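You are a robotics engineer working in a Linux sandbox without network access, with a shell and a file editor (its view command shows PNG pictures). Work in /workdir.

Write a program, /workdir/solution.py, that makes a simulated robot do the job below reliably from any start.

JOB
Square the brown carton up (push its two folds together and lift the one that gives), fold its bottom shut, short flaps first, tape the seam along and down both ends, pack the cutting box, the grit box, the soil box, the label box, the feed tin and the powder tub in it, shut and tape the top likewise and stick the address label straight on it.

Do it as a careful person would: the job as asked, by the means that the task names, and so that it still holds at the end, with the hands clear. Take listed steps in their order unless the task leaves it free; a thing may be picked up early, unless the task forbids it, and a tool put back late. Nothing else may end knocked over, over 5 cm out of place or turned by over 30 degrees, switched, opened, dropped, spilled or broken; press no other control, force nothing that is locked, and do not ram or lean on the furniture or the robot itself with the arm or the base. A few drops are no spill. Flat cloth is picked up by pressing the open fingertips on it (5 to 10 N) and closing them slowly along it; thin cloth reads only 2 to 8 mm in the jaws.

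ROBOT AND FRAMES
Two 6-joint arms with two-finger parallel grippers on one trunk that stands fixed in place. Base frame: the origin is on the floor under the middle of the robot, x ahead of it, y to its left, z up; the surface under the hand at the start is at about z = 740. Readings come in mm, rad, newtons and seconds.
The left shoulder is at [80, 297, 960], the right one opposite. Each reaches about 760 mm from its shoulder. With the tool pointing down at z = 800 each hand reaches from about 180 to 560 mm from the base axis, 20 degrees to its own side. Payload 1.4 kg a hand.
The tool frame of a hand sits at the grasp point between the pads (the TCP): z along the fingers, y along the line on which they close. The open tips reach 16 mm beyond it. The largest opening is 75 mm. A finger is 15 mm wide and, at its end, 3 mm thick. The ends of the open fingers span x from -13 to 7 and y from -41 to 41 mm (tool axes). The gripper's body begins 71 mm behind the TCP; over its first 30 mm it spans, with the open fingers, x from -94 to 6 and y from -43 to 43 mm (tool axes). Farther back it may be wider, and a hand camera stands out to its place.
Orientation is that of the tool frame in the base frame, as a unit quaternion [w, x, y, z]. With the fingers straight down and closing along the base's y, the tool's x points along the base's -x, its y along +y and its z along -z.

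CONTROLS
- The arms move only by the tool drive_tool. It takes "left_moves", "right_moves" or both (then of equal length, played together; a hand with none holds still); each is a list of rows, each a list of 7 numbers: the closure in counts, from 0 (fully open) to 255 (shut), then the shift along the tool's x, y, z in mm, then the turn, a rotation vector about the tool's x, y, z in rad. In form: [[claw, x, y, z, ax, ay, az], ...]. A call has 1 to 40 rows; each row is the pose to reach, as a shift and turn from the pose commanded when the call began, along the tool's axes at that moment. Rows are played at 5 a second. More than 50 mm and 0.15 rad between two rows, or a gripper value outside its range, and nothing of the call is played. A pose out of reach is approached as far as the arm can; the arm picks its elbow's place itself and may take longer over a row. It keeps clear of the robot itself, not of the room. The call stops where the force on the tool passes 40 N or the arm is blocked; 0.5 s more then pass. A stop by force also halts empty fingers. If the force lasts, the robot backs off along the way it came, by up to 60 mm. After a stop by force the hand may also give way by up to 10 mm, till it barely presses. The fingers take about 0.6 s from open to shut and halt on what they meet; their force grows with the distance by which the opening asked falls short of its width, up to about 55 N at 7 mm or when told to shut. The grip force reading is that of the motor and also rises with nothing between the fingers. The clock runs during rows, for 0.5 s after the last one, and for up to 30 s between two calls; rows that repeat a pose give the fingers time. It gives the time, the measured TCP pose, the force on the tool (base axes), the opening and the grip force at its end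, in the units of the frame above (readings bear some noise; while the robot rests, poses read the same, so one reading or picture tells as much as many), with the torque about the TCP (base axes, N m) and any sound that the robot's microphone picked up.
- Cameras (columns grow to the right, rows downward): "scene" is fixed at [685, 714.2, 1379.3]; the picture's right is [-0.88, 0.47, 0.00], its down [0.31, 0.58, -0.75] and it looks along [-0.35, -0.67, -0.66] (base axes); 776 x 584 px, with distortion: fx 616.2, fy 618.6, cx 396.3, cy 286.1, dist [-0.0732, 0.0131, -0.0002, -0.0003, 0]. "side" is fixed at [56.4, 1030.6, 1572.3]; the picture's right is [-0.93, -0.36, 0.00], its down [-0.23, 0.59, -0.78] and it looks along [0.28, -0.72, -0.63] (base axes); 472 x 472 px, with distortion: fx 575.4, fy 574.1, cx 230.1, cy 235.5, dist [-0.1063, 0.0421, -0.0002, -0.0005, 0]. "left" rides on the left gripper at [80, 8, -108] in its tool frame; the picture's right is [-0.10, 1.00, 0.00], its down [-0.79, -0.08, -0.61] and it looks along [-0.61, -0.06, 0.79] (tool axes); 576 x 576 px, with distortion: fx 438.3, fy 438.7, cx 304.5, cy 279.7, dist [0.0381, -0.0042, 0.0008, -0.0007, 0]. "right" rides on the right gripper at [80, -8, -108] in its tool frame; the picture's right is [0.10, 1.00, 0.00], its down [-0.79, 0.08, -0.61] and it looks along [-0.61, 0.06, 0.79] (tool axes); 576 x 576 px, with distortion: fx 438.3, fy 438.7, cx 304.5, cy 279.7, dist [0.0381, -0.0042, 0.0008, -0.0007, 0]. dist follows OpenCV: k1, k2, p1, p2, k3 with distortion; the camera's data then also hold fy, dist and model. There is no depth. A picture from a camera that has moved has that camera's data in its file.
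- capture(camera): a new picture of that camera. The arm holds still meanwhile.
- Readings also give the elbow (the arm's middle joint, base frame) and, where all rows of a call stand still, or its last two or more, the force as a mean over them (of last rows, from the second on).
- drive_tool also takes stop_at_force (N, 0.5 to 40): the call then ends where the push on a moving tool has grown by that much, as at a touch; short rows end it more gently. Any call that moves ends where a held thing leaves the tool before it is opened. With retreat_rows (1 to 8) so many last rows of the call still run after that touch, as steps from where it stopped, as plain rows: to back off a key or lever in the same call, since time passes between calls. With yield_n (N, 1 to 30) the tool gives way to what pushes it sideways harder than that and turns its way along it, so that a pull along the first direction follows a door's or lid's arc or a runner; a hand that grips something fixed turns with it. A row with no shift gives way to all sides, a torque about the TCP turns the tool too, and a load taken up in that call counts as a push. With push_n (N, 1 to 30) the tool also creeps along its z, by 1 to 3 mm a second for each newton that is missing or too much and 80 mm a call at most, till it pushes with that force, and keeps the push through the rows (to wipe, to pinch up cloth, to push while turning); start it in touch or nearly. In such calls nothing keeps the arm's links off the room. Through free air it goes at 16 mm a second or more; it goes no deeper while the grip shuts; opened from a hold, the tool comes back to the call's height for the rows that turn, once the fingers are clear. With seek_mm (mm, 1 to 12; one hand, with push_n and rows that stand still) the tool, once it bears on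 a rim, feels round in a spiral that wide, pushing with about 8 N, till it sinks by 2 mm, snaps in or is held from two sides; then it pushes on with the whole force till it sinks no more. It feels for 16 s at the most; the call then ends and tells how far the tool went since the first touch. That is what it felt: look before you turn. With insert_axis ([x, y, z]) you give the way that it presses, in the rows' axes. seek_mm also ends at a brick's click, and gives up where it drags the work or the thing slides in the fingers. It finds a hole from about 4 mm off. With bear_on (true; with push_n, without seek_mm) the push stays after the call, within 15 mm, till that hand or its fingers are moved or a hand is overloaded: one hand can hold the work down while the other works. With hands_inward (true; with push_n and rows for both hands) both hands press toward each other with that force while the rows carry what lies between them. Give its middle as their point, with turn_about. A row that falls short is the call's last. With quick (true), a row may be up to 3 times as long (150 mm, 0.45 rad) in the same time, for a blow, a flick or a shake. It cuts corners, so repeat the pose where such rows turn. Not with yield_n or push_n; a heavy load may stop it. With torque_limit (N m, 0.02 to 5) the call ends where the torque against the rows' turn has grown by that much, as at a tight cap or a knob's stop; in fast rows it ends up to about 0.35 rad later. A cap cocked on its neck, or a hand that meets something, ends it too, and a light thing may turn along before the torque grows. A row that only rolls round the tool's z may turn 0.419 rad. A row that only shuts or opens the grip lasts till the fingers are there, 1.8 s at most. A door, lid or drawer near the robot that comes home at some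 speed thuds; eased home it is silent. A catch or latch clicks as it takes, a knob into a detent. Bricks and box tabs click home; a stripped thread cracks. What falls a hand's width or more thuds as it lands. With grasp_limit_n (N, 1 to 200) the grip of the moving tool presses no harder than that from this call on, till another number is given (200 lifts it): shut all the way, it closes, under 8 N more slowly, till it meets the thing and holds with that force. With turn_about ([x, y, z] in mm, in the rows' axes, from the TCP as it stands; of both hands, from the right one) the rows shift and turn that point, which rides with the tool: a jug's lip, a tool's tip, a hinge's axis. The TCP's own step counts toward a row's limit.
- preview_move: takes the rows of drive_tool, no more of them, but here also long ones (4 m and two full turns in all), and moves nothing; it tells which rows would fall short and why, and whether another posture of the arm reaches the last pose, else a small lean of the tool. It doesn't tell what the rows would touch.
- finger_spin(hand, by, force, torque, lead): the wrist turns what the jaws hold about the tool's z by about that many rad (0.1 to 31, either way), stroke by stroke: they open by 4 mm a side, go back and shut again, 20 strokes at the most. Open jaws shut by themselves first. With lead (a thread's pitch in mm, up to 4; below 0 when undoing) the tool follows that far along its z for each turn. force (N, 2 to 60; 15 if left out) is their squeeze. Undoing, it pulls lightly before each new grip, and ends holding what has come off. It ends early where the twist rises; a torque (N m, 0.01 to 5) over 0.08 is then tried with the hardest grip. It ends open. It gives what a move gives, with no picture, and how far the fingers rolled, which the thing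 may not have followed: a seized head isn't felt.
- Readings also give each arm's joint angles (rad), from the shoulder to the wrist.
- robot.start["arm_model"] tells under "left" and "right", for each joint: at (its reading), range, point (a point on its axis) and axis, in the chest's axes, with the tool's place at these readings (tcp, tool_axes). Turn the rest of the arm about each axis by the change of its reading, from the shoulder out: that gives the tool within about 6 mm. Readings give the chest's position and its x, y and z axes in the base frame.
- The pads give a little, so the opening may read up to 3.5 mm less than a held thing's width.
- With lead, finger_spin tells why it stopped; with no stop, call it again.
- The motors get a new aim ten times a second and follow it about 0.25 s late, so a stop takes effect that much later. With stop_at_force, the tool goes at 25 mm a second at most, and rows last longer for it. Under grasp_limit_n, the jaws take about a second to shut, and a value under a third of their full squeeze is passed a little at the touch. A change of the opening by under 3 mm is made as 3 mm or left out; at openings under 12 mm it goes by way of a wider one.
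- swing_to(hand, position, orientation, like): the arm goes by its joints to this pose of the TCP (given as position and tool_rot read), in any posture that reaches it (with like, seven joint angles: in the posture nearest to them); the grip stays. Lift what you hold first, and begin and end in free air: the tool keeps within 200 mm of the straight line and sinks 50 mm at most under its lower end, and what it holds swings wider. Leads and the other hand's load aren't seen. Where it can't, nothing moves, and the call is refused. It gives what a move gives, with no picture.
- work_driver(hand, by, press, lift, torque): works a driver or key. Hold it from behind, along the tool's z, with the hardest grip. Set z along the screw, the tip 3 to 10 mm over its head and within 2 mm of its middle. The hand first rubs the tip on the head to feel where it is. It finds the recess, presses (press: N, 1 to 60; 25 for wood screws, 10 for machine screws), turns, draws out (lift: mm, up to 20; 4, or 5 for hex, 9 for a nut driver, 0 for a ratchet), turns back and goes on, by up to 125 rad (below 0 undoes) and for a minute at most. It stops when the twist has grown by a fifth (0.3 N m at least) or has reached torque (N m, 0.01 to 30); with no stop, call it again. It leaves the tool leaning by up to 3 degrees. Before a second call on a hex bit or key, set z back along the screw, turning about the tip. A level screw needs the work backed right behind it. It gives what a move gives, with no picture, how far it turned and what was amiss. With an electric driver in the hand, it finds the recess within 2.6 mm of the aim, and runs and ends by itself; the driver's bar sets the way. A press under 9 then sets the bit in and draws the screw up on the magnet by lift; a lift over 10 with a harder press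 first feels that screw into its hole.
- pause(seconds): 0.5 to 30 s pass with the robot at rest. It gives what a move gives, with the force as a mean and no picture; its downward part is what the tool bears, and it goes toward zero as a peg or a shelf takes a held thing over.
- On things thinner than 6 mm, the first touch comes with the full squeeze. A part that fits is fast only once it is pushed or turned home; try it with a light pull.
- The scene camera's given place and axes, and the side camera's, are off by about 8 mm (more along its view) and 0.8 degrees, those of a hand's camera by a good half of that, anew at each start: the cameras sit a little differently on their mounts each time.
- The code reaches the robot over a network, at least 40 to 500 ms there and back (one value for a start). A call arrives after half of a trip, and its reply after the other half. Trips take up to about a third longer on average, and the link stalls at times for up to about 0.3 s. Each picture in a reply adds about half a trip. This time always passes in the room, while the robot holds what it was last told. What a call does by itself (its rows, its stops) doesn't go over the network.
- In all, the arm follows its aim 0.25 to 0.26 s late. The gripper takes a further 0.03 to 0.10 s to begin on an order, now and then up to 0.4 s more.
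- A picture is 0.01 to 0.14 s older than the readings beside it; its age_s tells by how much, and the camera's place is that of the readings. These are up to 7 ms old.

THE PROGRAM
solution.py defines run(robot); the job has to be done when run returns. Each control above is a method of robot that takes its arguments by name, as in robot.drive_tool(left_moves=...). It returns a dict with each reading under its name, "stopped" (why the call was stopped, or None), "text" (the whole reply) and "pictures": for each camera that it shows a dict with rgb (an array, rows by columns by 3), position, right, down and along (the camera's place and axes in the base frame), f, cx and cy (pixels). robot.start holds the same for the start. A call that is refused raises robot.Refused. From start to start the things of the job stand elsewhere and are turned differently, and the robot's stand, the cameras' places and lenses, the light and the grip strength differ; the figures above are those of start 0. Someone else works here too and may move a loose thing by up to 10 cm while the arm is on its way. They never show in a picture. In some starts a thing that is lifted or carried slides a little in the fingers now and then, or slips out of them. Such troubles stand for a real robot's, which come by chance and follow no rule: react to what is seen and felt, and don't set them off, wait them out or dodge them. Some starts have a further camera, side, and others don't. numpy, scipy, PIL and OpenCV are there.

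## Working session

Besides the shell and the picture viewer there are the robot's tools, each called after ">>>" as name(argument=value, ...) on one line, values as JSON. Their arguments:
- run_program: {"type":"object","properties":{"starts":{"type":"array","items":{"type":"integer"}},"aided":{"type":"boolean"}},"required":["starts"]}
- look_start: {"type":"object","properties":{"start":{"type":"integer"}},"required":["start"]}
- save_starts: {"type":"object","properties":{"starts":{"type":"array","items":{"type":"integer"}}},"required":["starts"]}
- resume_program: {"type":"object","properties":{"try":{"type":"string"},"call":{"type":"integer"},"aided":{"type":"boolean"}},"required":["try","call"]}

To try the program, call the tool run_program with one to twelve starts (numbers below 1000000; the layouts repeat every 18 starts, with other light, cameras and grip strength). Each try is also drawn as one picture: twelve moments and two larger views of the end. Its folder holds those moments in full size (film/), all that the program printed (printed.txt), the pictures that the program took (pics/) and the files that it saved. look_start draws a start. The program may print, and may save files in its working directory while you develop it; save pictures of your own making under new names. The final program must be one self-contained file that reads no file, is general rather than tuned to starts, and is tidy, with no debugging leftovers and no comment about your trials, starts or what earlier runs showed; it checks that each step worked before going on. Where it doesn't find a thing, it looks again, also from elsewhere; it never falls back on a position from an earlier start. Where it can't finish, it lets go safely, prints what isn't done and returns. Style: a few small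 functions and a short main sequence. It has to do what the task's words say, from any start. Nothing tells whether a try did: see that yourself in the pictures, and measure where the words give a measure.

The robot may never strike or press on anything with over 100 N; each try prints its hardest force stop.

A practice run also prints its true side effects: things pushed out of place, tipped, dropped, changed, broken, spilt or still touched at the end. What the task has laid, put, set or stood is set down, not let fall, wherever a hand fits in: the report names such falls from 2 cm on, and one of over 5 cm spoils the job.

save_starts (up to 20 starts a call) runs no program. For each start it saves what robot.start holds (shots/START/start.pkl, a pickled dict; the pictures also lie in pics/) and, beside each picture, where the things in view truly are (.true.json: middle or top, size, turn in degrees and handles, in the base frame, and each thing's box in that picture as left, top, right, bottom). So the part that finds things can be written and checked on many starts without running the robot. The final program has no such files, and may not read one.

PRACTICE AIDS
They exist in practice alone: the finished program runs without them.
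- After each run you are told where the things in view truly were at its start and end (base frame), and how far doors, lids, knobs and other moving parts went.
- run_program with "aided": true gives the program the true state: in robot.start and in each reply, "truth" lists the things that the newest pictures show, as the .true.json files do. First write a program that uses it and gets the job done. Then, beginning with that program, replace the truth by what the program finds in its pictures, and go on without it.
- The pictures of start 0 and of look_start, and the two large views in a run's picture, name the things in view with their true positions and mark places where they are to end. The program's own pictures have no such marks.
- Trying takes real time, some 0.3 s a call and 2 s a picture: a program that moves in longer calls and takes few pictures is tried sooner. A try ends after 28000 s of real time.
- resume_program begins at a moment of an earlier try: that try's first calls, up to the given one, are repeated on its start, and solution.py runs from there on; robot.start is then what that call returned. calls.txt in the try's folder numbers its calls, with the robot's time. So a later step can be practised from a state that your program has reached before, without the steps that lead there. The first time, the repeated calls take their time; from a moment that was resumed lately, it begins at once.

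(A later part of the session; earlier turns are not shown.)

```bash
cd /workdir; wc -l src/* dev/*.py; cat src/a_geo.py
```

```text
  211 src/a_geo.py
  254 src/b_arm.py
   37 src/c_model.py
  200 src/d_calib.py
  123 src/f_square.py
   57 src/g_turn.py
   84 dev/aid.py
   73 dev/ba.py
   97 dev/bot2.py
   48 dev/calib.py
   15 dev/exp.py
   28 dev/fit1.py
   28 dev/fit2.py
   17 dev/fl.py
   13 dev/fr.py
   15 dev/fr2.py
   27 dev/gauge.py
   42 dev/kin.py
   16 dev/lay.py
    4 dev/lib.py
   89 dev/rob.py
    7 dev/sh.py
   33 dev/survey.py
   51 dev/tape.py
   16 dev/tcal.py
   15 dev/truecam.py
 1600 total
"""Makes up a flat carton, packs it, tapes it and labels it. Lengths are mm, forces N, frames 4x4 matrices."""
import heapq
import itertools
from types import SimpleNamespace as Record

import cv2
import numpy as np
from scipy import ndimage, optimize, sparse
from scipy.spatial.transform import Rotation

A = np.array
X, Y, Z = EYE = np.eye(3)
TABLE = 740.


class Failed(Exception):
    """A step that did not work and cannot be made good."""


# ---------------------------------------------------------------- geometry

def norm(v):
    return np.linalg.norm(v, axis=-1)


def unit(v):
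    return np.asarray(v, float) / (norm(v)[..., None] + 1e-12)


def sin(degrees):
    return np.sin(np.radians(degrees))


def cos(degrees):
    return np.cos(np.radians(degrees))


def skew(v):
    return np.cross(EYE, np.asarray(v, float)[..., None, :])


def rot(vector):
    angle, K = norm(vector)[..., None, None], skew(unit(vector))
    return EYE + np.sin(angle) * K + (1 - np.cos(angle)) * K @ K


def rotvec(R):
    return Rotation.from_matrix(R.reshape(-1, 3, 3)).as_rotvec().reshape(R.shape[:-1])


def turn(axis, degrees):
    return rot(np.radians(degrees)[..., None] * axis)


def angle(a, b):
    """Degrees between two directions."""
    return np.degrees(np.arccos(np.clip((unit(a) * unit(b)).sum(-1), -1, 1)))


def apart(R, S):
    """Degrees between two orientations."""
    return np.degrees(np.arccos(np.clip(((R * S).sum((-1, -2)) - 1) / 2, -1, 1)))


def heading(v):
    return np.degrees(np.arctan2(v[..., 1], v[..., 0]))


def axes(z, x):
    """The orientation with this z axis whose x axis is nearest to x."""
    y = unit(np.cross(z, x))
    return np.stack(np.broadcast_arrays(np.cross(y, unit(z)), y, unit(z)), -1)


def pose(p=(0, 0, 0), R=EYE):
    T = np.zeros(np.broadcast_shapes(np.shape(p)[:-1], R.shape[:-2]) + (4, 4))
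    T[..., :3, :3], T[..., :3, 3], T[..., 3, 3] = R, p, 1
    return T


def pos(T):
    return T[..., :3, 3]


def ori(T):
    return T[..., :3, :3]


inv = np.linalg.inv


def times(R, v):
    return (R @ np.asarray(v, float)[..., None])[..., 0]


def apply(T, points):
    return times(ori(T), points) + pos(T)


def moved(T, shift):
    return pose(pos(T) + shift, ori(T))


def placed(point, R, offset):
    """The pose with orientation R whose own point `offset` lies at `point`."""
    return pose(point - times(R, offset), R)


def between(T, U, part, offset=(0, 0, 0)):
    """Poses on the way from T to U on which their point `offset` goes straight."""
    part = np.asarray(part, float)[..., None]
    R = ori(T) @ rot(part * rotvec(ori(T).swapaxes(-1, -2) @ ori(U)))
    return placed((1 - part) * apply(T, offset) + part * apply(U, offset), R, offset)


def box(T, size):
    return Record(T=T, half=A(size, float) / 2)


# ---------------------------------------------------------------- the arms' build

HANDS = ('left', 'right')
SIDE = {'left': 1, 'right': -1}
DOWN = axes(-Z, -X)
FORWARD = axes(X, -Z)
TIP = A([-1., 0, 16])
JOINTS = ((Z, (60, 0, 960)), (Y, (20, 0, 0)), (Y, (0, 0, 264)), (Y, (245, 0, 60)), (Z, (74, 0, 0)), (X, (0, 0, 0)))
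LOW = A([-2.5, -1.536, .3, -1.536, -1.536, -2.059])
HIGH = A([2.5, 2.059, 3.054, 1.536, 1.536, 2.059])
STIFFNESS = A([80, 80, 80, 10, 10, 10.])                  # of the motors, N m / rad
FLEX = np.radians([.05, .05, .03, .35, 1.4, .6])          # behind the motors, rad / N m
GIVE = FLEX / 2                                           # the same under a load on the tool
FRICTION = np.radians([.27, .57, .55, .45, .48, .39])     # how far a joint trails its command
MASSES = ((1, (0, 0, 132), 1.4), (2, (122, 0, 55), 1.), (3, (40, 0, 20), .45), (4, (0, 0, 0), .4), (5, (70, 0, 0), .7))


def links(hand, q):
    """The frames of the six links and of the tool."""
    T, frames = pose(300 * SIDE[hand] * Y), []
    for (axis, offset), a in zip(JOINTS, np.moveaxis(q - [0, 0, np.pi / 2, 0, 0, 0], -1, 0)):
        T = T @ pose(offset, rot(a[..., None] * axis))
        frames.append(T)
    return frames + [T @ pose((166.3, 0, -44), FORWARD)]


def joints(hand, T):
    """The joint angles for a tool pose, and their least margin to a limit (below 0: out of reach)."""
    x, y, z = np.moveaxis(apply(T, (-44, 0, -166.3)) - (60, 300 * SIDE[hand], 960), -1, 0)
    swivel = np.arctan2(y, x)
    R = rot(-swivel[..., None] * Z) @ ori(T) @ FORWARD.T
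    pitch = np.arctan2(-R[..., 2, 0], R[..., 0, 0])
    out, up, fore = np.hypot(x, y) - 20 - 74 * np.cos(pitch), z + 74 * np.sin(pitch), np.hypot(245, 60)
    bend = np.arccos(np.clip((out ** 2 + up ** 2 - 264 ** 2 - fore ** 2) / (2 * 264 * fore), -1, 1))
    shoulder = np.arctan2(out, up) - np.arctan2(fore * np.sin(bend), 264 + fore * np.cos(bend))
    elbow = bend + np.arctan2(60, 245)
    q = np.stack([swivel, shoulder, elbow, (pitch - shoulder - elbow + 1.5 * np.pi) % (2 * np.pi) - np.pi,
                  np.arcsin(np.clip(R[..., 1, 0], -1, 1)), np.arctan2(-R[..., 1, 2], R[..., 1, 1])], -1)
    return q, np.minimum(np.minimum(q - LOW, HIGH - q).min(-1), (264 + fore - np.hypot(out, up)) / 100)


def torques(frames, point, force):
    """The joint torques (N m) of a force that acts at a point."""
    return np.stack([(times(ori(T), axis) * np.cross(point - pos(T), force)).sum(-1) / 1000
                     for T, (axis, _) in zip(frames, JOINTS)], -1)


def sag(frames):
    """How far the joints bend under the arm's own weight."""
    return FLEX * sum(torques(frames, apply(frames[k], centre), -9.81 * mass * Z) * (np.arange(6) <= k)
                      for k, centre, mass in MASSES)


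def hull(hand, width):
    """Balls that outline an arm, as rows of link, x, y, z and radius."""
    balls = [(1, 0, 0, z, 42) for z in (130, 200, 264)] + [(2, x, 0, 60, 38) for x in (60, 120, 180, 245)]
    balls += [(3, 40, 0, 45, 35), (3, 74, 0, 58, 38), (4, 0, 0, 0, 34), (4, 45, 0, 0, 34),
              (6, 80, 8 * SIDE[hand], -108, 21), (6, 45, 0, -116, 9), (6, 15, 0, -120, 9)]
    balls += [(6, x, y, -80, 10) for x in (-84, -58, -30, -4) for y in (-33, 0, 33)]
    balls += [(6, x, y, -77, 8) for x in (-70, -44, -18) for y in (-64, 64)]
    for z, back, thick in ((14.5, -8, 3), (0, -17, 6), (-20, -30, 9), (-35, -48, 15), (-52, -75, 24)):
        balls += [(6, x, side * (width + thick) / 2, z, thick / 2) for side in (-1, 1)
                  for x in np.linspace(back + thick / 2, 6 - thick / 2, 2 if z > -10 else 3)]
    return A(balls, float)


def ball_centres(hand, q, balls):
    frames = np.stack(links(hand, q), -3)
    return apply(frames[..., balls[:, 0].astype(int), :, :], balls[:, 1:4])


def clearance(points, boxes, table=True):
    """Each point's distance from the table top and the nearest box (below 0: inside)."""
    flat = points.reshape(-1, 3).astype(np.float32)
    least = flat[:, 2] - np.float32(TABLE if table else 0)
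    for b in boxes:
        d = np.abs(ori(b.T).T.astype(np.float32) @ (flat - pos(b.T).astype(np.float32)).T) - b.half[:, None].astype(np.float32)
        least = np.minimum(least, np.sqrt((np.maximum(d, 0) ** 2).sum(0)) + np.minimum(d.max(0), 0))
    return least.reshape(points.shape[:-1])


def spread_orientations():
    k = np.arange(260)
    z = times(turn(Z, 137.508 * k), np.stack([np.sqrt(1 - (k / 130 - .996) ** 2), 0 * k, k / 130 - .996], -1))
    z = z[(z[:, 2] < .2) & (z[:, 0] > -.45)]
    return (axes(z, X + Z + .01 * Y)[:, None] @ turn(Z, np.arange(0, 360, 18))).reshape(-1, 3, 3)


ORIENTATIONS = spread_orientations()
PLATFORM = box(pose((0, 0, 890)), (300, 860, 60))

COLUMNS = [box(pose((60, y, 950)), (90, 90, 70)) for y in (-300, 300)]
```

```bash
cd /workdir; cat src/b_arm.py src/c_model.py
```

```text
# ---------------------------------------------------------------- moving the arms

class Arm:
    """One arm: where it truly is, where it is meant to be, and the command that puts it there."""

    def __init__(self, hand, error):
        self.hand, self.side = hand, SIDE[hand]
        self.error = error              # joint zeros, place of the foot, seat of the camera
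        self.width, self.force = 75., np.zeros(3)
        self.point = TIP                # where the force acts, in the tool's frame
        self.load = []                  # balls round what is held
        self.sense, self.trim = np.zeros(6), np.zeros(6)

    def take(self, reply):
        w, x, y, z = reply[self.hand + '_tool_rot']
        self.read = pose(reply[self.hand + '_position'], Rotation.from_quat([x, y, z, w]).as_matrix())
        self.opening, self.felt = reply[self.hand + '_width'], A(reply[self.hand + '_ft_force'])

    @property
    def bent(self):
        q = joints(self.hand, self.read)[0]
        frames = links(self.hand, q)
        return q + sag(frames) - GIVE * torques(frames, apply(self.read, self.point), self.force)

    @property
    def T(self):
        return moved(links(self.hand, self.bent + self.error[:6])[-1], self.error[6:9])

    def angles(self, T, force=np.zeros(3), point=None):
        """The readings that belong to a true pose, the lead that makes a force there, and the margin to the limits."""
        T = moved(T, -self.error[6:9])
        q, margin = joints(self.hand, T)
        frames = links(self.hand, q)
        torque = torques(frames, apply(T, self.point if point is None else point), force)
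        q = q - self.error[:6] - sag(frames) + GIVE * torque
        lead = torque / STIFFNESS
        return q, lead, np.minimum(np.minimum(q + lead - LOW, HIGH - q - lead).min(-1), np.maximum(margin, 0) * 3 + margin)

    def balls(self, width=None):
        return np.vstack([hull(self.hand, self.width if width is None else width)] + [(6, *b) for b in self.load])

    def forget(self):
        """After a stop the robot takes the measured pose for its command."""
        self.raw, self.aim = self.read, self.T
        self.force, self.sense, self.trim = np.zeros(3), np.zeros(6), np.zeros(6)

    def commands(self, path, forces):
        """Joint commands along a path that make up for the joints' errors, friction and softness."""
        q, lead, _ = self.angles(path, forces)
        last, rows = self.angles(self.aim, self.force)[0], []
        for now, push in zip(q, lead):
            step, last = now - last, now
            self.trim = self.trim * np.exp(-np.abs(step) / np.where(step * self.trim < 0, .003, .1))
            self.sense = np.clip(self.sense + step / .003, -1, 1)
            rows.append(now + push + FRICTION * self.sense + self.trim)
        return np.clip(rows, LOW + .01, HIGH - .01)


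class Rig:
    """The robot, moved by true poses and by the forces that the hands are to exert."""

    def __init__(self, robot):
        self.robot, self.error = robot, np.zeros(42)
        self.errors = {name: self.error[slot] for name, slot in SLOTS.items()}
        self.fixed = [name for name in robot.start['pictures'] if name not in HANDS]
        self.arms = [Arm(hand, self.errors[hand]) for hand in HANDS]
        self.left, self.right = self.arms
        self.take(robot.start)
        for arm in self.arms:
            self.zero(arm)

    def take(self, reply):
        self.clock = reply.get('clock', getattr(self, 'clock', 0))
        for arm in self.arms:
            if arm.hand + '_position' in reply:
                arm.take(reply)

    def call(self, name, **arguments):
        reply = getattr(self.robot, name)(**arguments)
        self.take(reply)
        return reply

    def other(self, arm):
        return self.right if arm is self.left else self.left

    def shoot(self, name):
        return Shot(self, name, self.call('capture', camera=name)['pictures'][name])

    def wait(self, seconds):
        self.call('pause', seconds=float(np.clip(seconds, .5, 30)))

    def zero(self, arm):
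        """Makes the robot's command known by setting it to the pose that is read."""
        T = arm.read
        x, y, z, w = Rotation.from_matrix(ori(T)).as_quat()
        try:
            self.call('swing_to', hand=arm.hand, position=pos(T).tolist(), orientation=[w, x, y, z])
            arm.unsure = False
        except self.robot.Refused:
            arm.unsure = True
        arm.forget()
        arm.raw = T

    def send(self, commands, **options):
        """Plays joint commands {arm: rows}, with more rows where the steps are long. Tells why it stopped, if it did."""
        poses = {arm: np.concatenate([[arm.raw], links(arm.hand, q)[-1]]) for arm, q in commands.items()}
        steps = np.max([np.maximum(norm(np.diff(pos(T), axis=0)) / 46, apart(ori(T[1:]), ori(T[:-1])) / 8)
                        for T in poses.values()], axis=0)
        index, part = A([(i, (k + 1) / n) for i, n in enumerate(np.floor(steps).astype(int) + 1) for k in range(n)]).T
        for first in range(0, len(index), 40):
            i, moves, ends = index[first:first + 40].astype(int), {}, {}
            for arm, T in poses.items():
                rows = between(T[i], T[i + 1], part[first:first + 40])
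                ends[arm], rows = rows[-1], inv(arm.raw) @ rows
                closure = np.full(len(rows), np.clip(255 * (1 - arm.width / 75), 0, 255))
                moves[arm.hand + '_moves'] = np.c_[closure, pos(rows), rotvec(ori(rows))].tolist()
            reply = self.call('drive_tool', **moves, **options)
            for arm in poses:
                arm.raw = ends[arm]
            if reply['stopped'] or 'out of reach' in reply['text']:
                for arm in poses:
                    arm.forget() if reply['stopped'] else self.zero(arm)
                return reply['stopped'] or 'out of reach'

    def move(self, paths, forces=None, speed=150, rest=0, **options):
        """Moves arms together along {arm: poses}; the {arm: forces} that they exert change from pose to pose."""
        keys, pushes = {}, {}
        for arm, path in paths.items():
            keys[arm] = np.concatenate([[arm.aim], np.reshape(path, (-1, 4, 4))])
            force = (forces or {}).get(arm, arm.force)
            pushes[arm] = np.vstack([arm.force, np.broadcast_to(force, (len(keys[arm]) - 1, 3))])
        spans = np.max([np.max([norm(np.diff(apply(T, arm.point), axis=0)) / speed,
                                apart(ori(T[1:]), ori(T[:-1])) / min(38, 12 + speed / 5),
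                                norm(np.diff(pushes[arm], axis=0)) / 12], axis=0) for arm, T in keys.items()], axis=0)
        clock = np.r_[0, np.cumsum(spans + 1e-6)]
        count = int(np.ceil(clock[-1] * 5))
        u = np.interp(np.arange(1, count + rest + 1) / count * clock[-1], clock, np.arange(len(clock)))
        i = np.minimum(u.astype(int), len(spans) - 1)
        commands = {}
        for arm, T in keys.items():
            force = pushes[arm][i] + (u - i)[:, None] * (pushes[arm][i + 1] - pushes[arm][i])
            commands[arm] = arm.commands(between(T[i], T[i + 1], u - i, arm.point), force)
            arm.aim, arm.force = T[-1], force[-1]
        return self.send(commands, **options)

    def grip(self, arm, width, **options):
        arm.width = width
        return self.move({arm: arm.aim}, rest=3, **options)

    def settle(self, *arms, within=1., tries=4):
        """Corrects what is left of the position error of hands that touch nothing."""
        for _ in range(tries):
            commands = {}
            for arm in arms:
                if max(norm(apply(arm.T, arm.point) - apply(arm.aim, arm.point)), 2 * apart(ori(arm.T), ori(arm.aim))) > within:
                    now = joints(arm.hand, arm.read)[0]
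                    want, lead, _ = arm.angles(arm.aim, arm.force)
                    short, lag = want - now, joints(arm.hand, arm.raw)[0] - now - lead
                    way = np.sign(short)
                    lag = np.where(np.abs(short) > .0008, way * np.maximum(way * lag, .75 * FRICTION), lag - short)
                    arm.sense = np.clip(lag / FRICTION, -1, 1)
                    arm.trim = np.clip(lag - FRICTION * arm.sense, -.04, .04)
                    commands[arm] = arm.commands(A([arm.aim] * 2), arm.force)
            if not commands or self.send(commands):
                return

    def room(self, arm, q, balls, boxes, partner=None):
        """The free distance round each ball of an arm: to the boxes, and to the other arm at a pose (False: leave it out)."""
        centres = ball_centres(arm.hand, q, balls)
        room = clearance(centres, [PLATFORM, *COLUMNS] + boxes)
        local = apply(inv(links(arm.hand, q)[1])[..., None, :, :], centres)
        own = norm(local - np.clip(local[..., 2:], 0, 264) * Z) - 45
        room = np.where(balls[:, 0] > 3, np.minimum(room, own), room)
        if partner is not False:
            other = self.other(arm)
            theirs = other.balls()
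            theirs = theirs[theirs[:, 4] > 4]
            points = ball_centres(other.hand, joints(other.hand, other.aim if partner is None else partner)[0], theirs)
            squares = (centres ** 2).sum(-1)[..., None] - 2 * centres @ points.T + (points ** 2).sum(-1)
            room = np.minimum(room, (np.sqrt(np.abs(squares)) - theirs[:, 4]).min(-1) - 8)
        return room - balls[:, 4]

    def strain(self, arm, poses, boxes, force=np.zeros(3), width=None, partner=None, point=None):
        """A cost for each pose: near 0 with room to spare, over 20 at a joint's limit or in a collision."""
        point = arm.point if point is None else point
        q, _, margin = arm.angles(poses, force, point)
        cost = (np.maximum(0, .22 - margin) / .09) ** 2 + 50 * (margin < .02)
        balls = arm.balls(width)
        reach = np.where(balls[:, 0] < 6, 200, np.hypot(balls[:, 1] - point[0], balls[:, 3] - point[2]))
        balls, need, fit = balls[reach > 22], np.minimum(20, reach[reach > 22] / 5), margin > 0
        if fit.any():
            room = (self.room(arm, q[fit] + arm.error[:6], balls, boxes, partner) / need).min(-1)
            cost[fit] += 8 * np.maximum(0, 1 - room) ** 2 + 12 * (room < 0)
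        return cost

    def travel(self, arm, goal, boxes, speed=200, rest=0):
        """Takes an arm round the boxes and the other arm to a pose."""
        ends = A([arm.aim, goal])
        lifts = [moved(ends, lift * Z - back * ends[:, :3, 2]) for lift, back in ((0, 60), (70, 0), (140, 0), (130, 80), (240, 0))]
        spots = [pose((x, y * arm.side, z), turn(Y, -50) @ DOWN) for x in (330, 450) for y in (150, 380) for z in (1000, 1150)]
        nodes, margin = joints(arm.hand, np.concatenate([ends, *lifts, spots]))
        nodes = np.vstack([np.clip(nodes[:2], LOW, HIGH), nodes[2:][margin[2:] > .05]])
        balls = arm.balls()
        need = np.minimum(22, self.room(arm, nodes[:2], balls, boxes) - 1)
        origin = ball_centres(arm.hand, nodes[:2], balls)

        def leg(i, j):
            size = np.abs(nodes[i] - nodes[j]).max()
            return np.linspace(nodes[i], nodes[j], int(size / .04) + 2)

        def cost(i, j):
            q = leg(i, j)
            gone = norm(ball_centres(arm.hand, q, balls)[:, None] - origin)
            lack = np.minimum(22, (need + gone / 6).min(1)) - self.room(arm, q, balls, boxes)
            return np.maximum(0, lack.max(-1)).sum() / 4

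        queue, done = [(0, True, (0,))], set()
        while True:
            total, checked, route = heapq.heappop(queue)
            if route[-1] in done:
                continue
            if not checked:
                heapq.heappush(queue, (total + cost(*route[-2:]), True, route))
            elif route[-1] == 1:
                break
            else:
                done.add(route[-1])
                for j in set(range(len(nodes))) - done:
                    heapq.heappush(queue, (total + .1 + norm((nodes[j] - nodes[route[-1]]) * [1, 1, 1, .6, .6, .3]), False, route + (j,)))
        path = links(arm.hand, np.vstack([leg(i, j)[1:] for i, j in zip(route, route[1:])]))[-1]
        path[-1] = goal
        stopped = self.move({arm: path}, speed=speed, rest=rest)
        if arm.unsure:
            self.zero(arm)
            stopped = self.move({arm: goal})
        return stopped


def smoothest(orientations, costs, stiffness=1.):
    """Picks one orientation for each stage so that their costs and the turns between them are least."""
    keep = [np.argsort(c)[:500] for c in costs]
    options = [np.broadcast_to(orientations, (len(costs),) + orientations.shape[-3:][-3:])[i][k] for i, k in enumerate(keep)]
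    total, back = costs[0][keep[0]], []
    for before, now, c, k in zip(options, options[1:], costs[1:], keep[1:]):
        turns = 3 - now.reshape(-1, 9) @ before.reshape(-1, 9).T
        ways = total + 15 * stiffness * turns
        back.append(ways.argmin(1))
        total = ways.min(1) + c[k]
    picks = [total.argmin()]
    for b in back[::-1]:
        picks.insert(0, b[picks[0]])
    return A([o[i] for o, i in zip(options, picks)]), max(c[k[i]] for c, k, i in zip(costs, keep, picks))


# ---------------------------------------------------------------- the carton's build

LENGTH, WIDTH, HEIGHT, FLAP, CARD = 240., 170., 101., 86., 3.5


class Carton:
    """x runs along the long walls, z along the tube. The flaps are counted +x, +y, -x, -y, first at the +z end."""

    def __init__(self, T, corner=90., flaps=(0,) * 8):
        self.T, self.corner, self.flaps = T, corner, A(flaps, float)

    def but(self, **changes):
        return Carton(**{**vars(self), **changes})

    def folded(self, angles):
        flaps = self.flaps.copy()
        flaps[list(angles)] = list(angles.values())
        return self.but(flaps=flaps)

    def wall(self, k):
        """A wall's frame: at its middle, x outward, z along the tube."""
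        across = A([cos(self.corner), sin(self.corner), 0])
        middle, out = (WIDTH / 2 * across, Y) if k % 2 else (LENGTH / 2 * X, np.cross(across, Z))
        sign = 1 if k % 4 < 2 else -1
        return self.T @ pose(sign * (middle + CARD / 2 * out), axes(Z, sign * out))

    def flap(self, k, bend=None):
        """A flap's frame: at the middle of its crease, x outward, z toward its free edge."""
        end = pose(R=turn(X, 180. * (k > 3))) @ pose((0, 0, HEIGHT / 2 - (0 if k % 2 else 4)))
        return self.wall(k) @ end @ pose(R=turn(Y, -(self.flaps[k] if bend is None else bend)))

    def panels(self):
        spans = (WIDTH, LENGTH) * 4
        walls = [box(self.wall(k), (CARD, spans[k], HEIGHT - (0 if k % 2 else 8))) for k in range(4)]
        return walls + [box(self.flap(k) @ pose(FLAP / 2 * Z), (CARD, spans[k] - 6, FLAP)) for k in range(8)]
```

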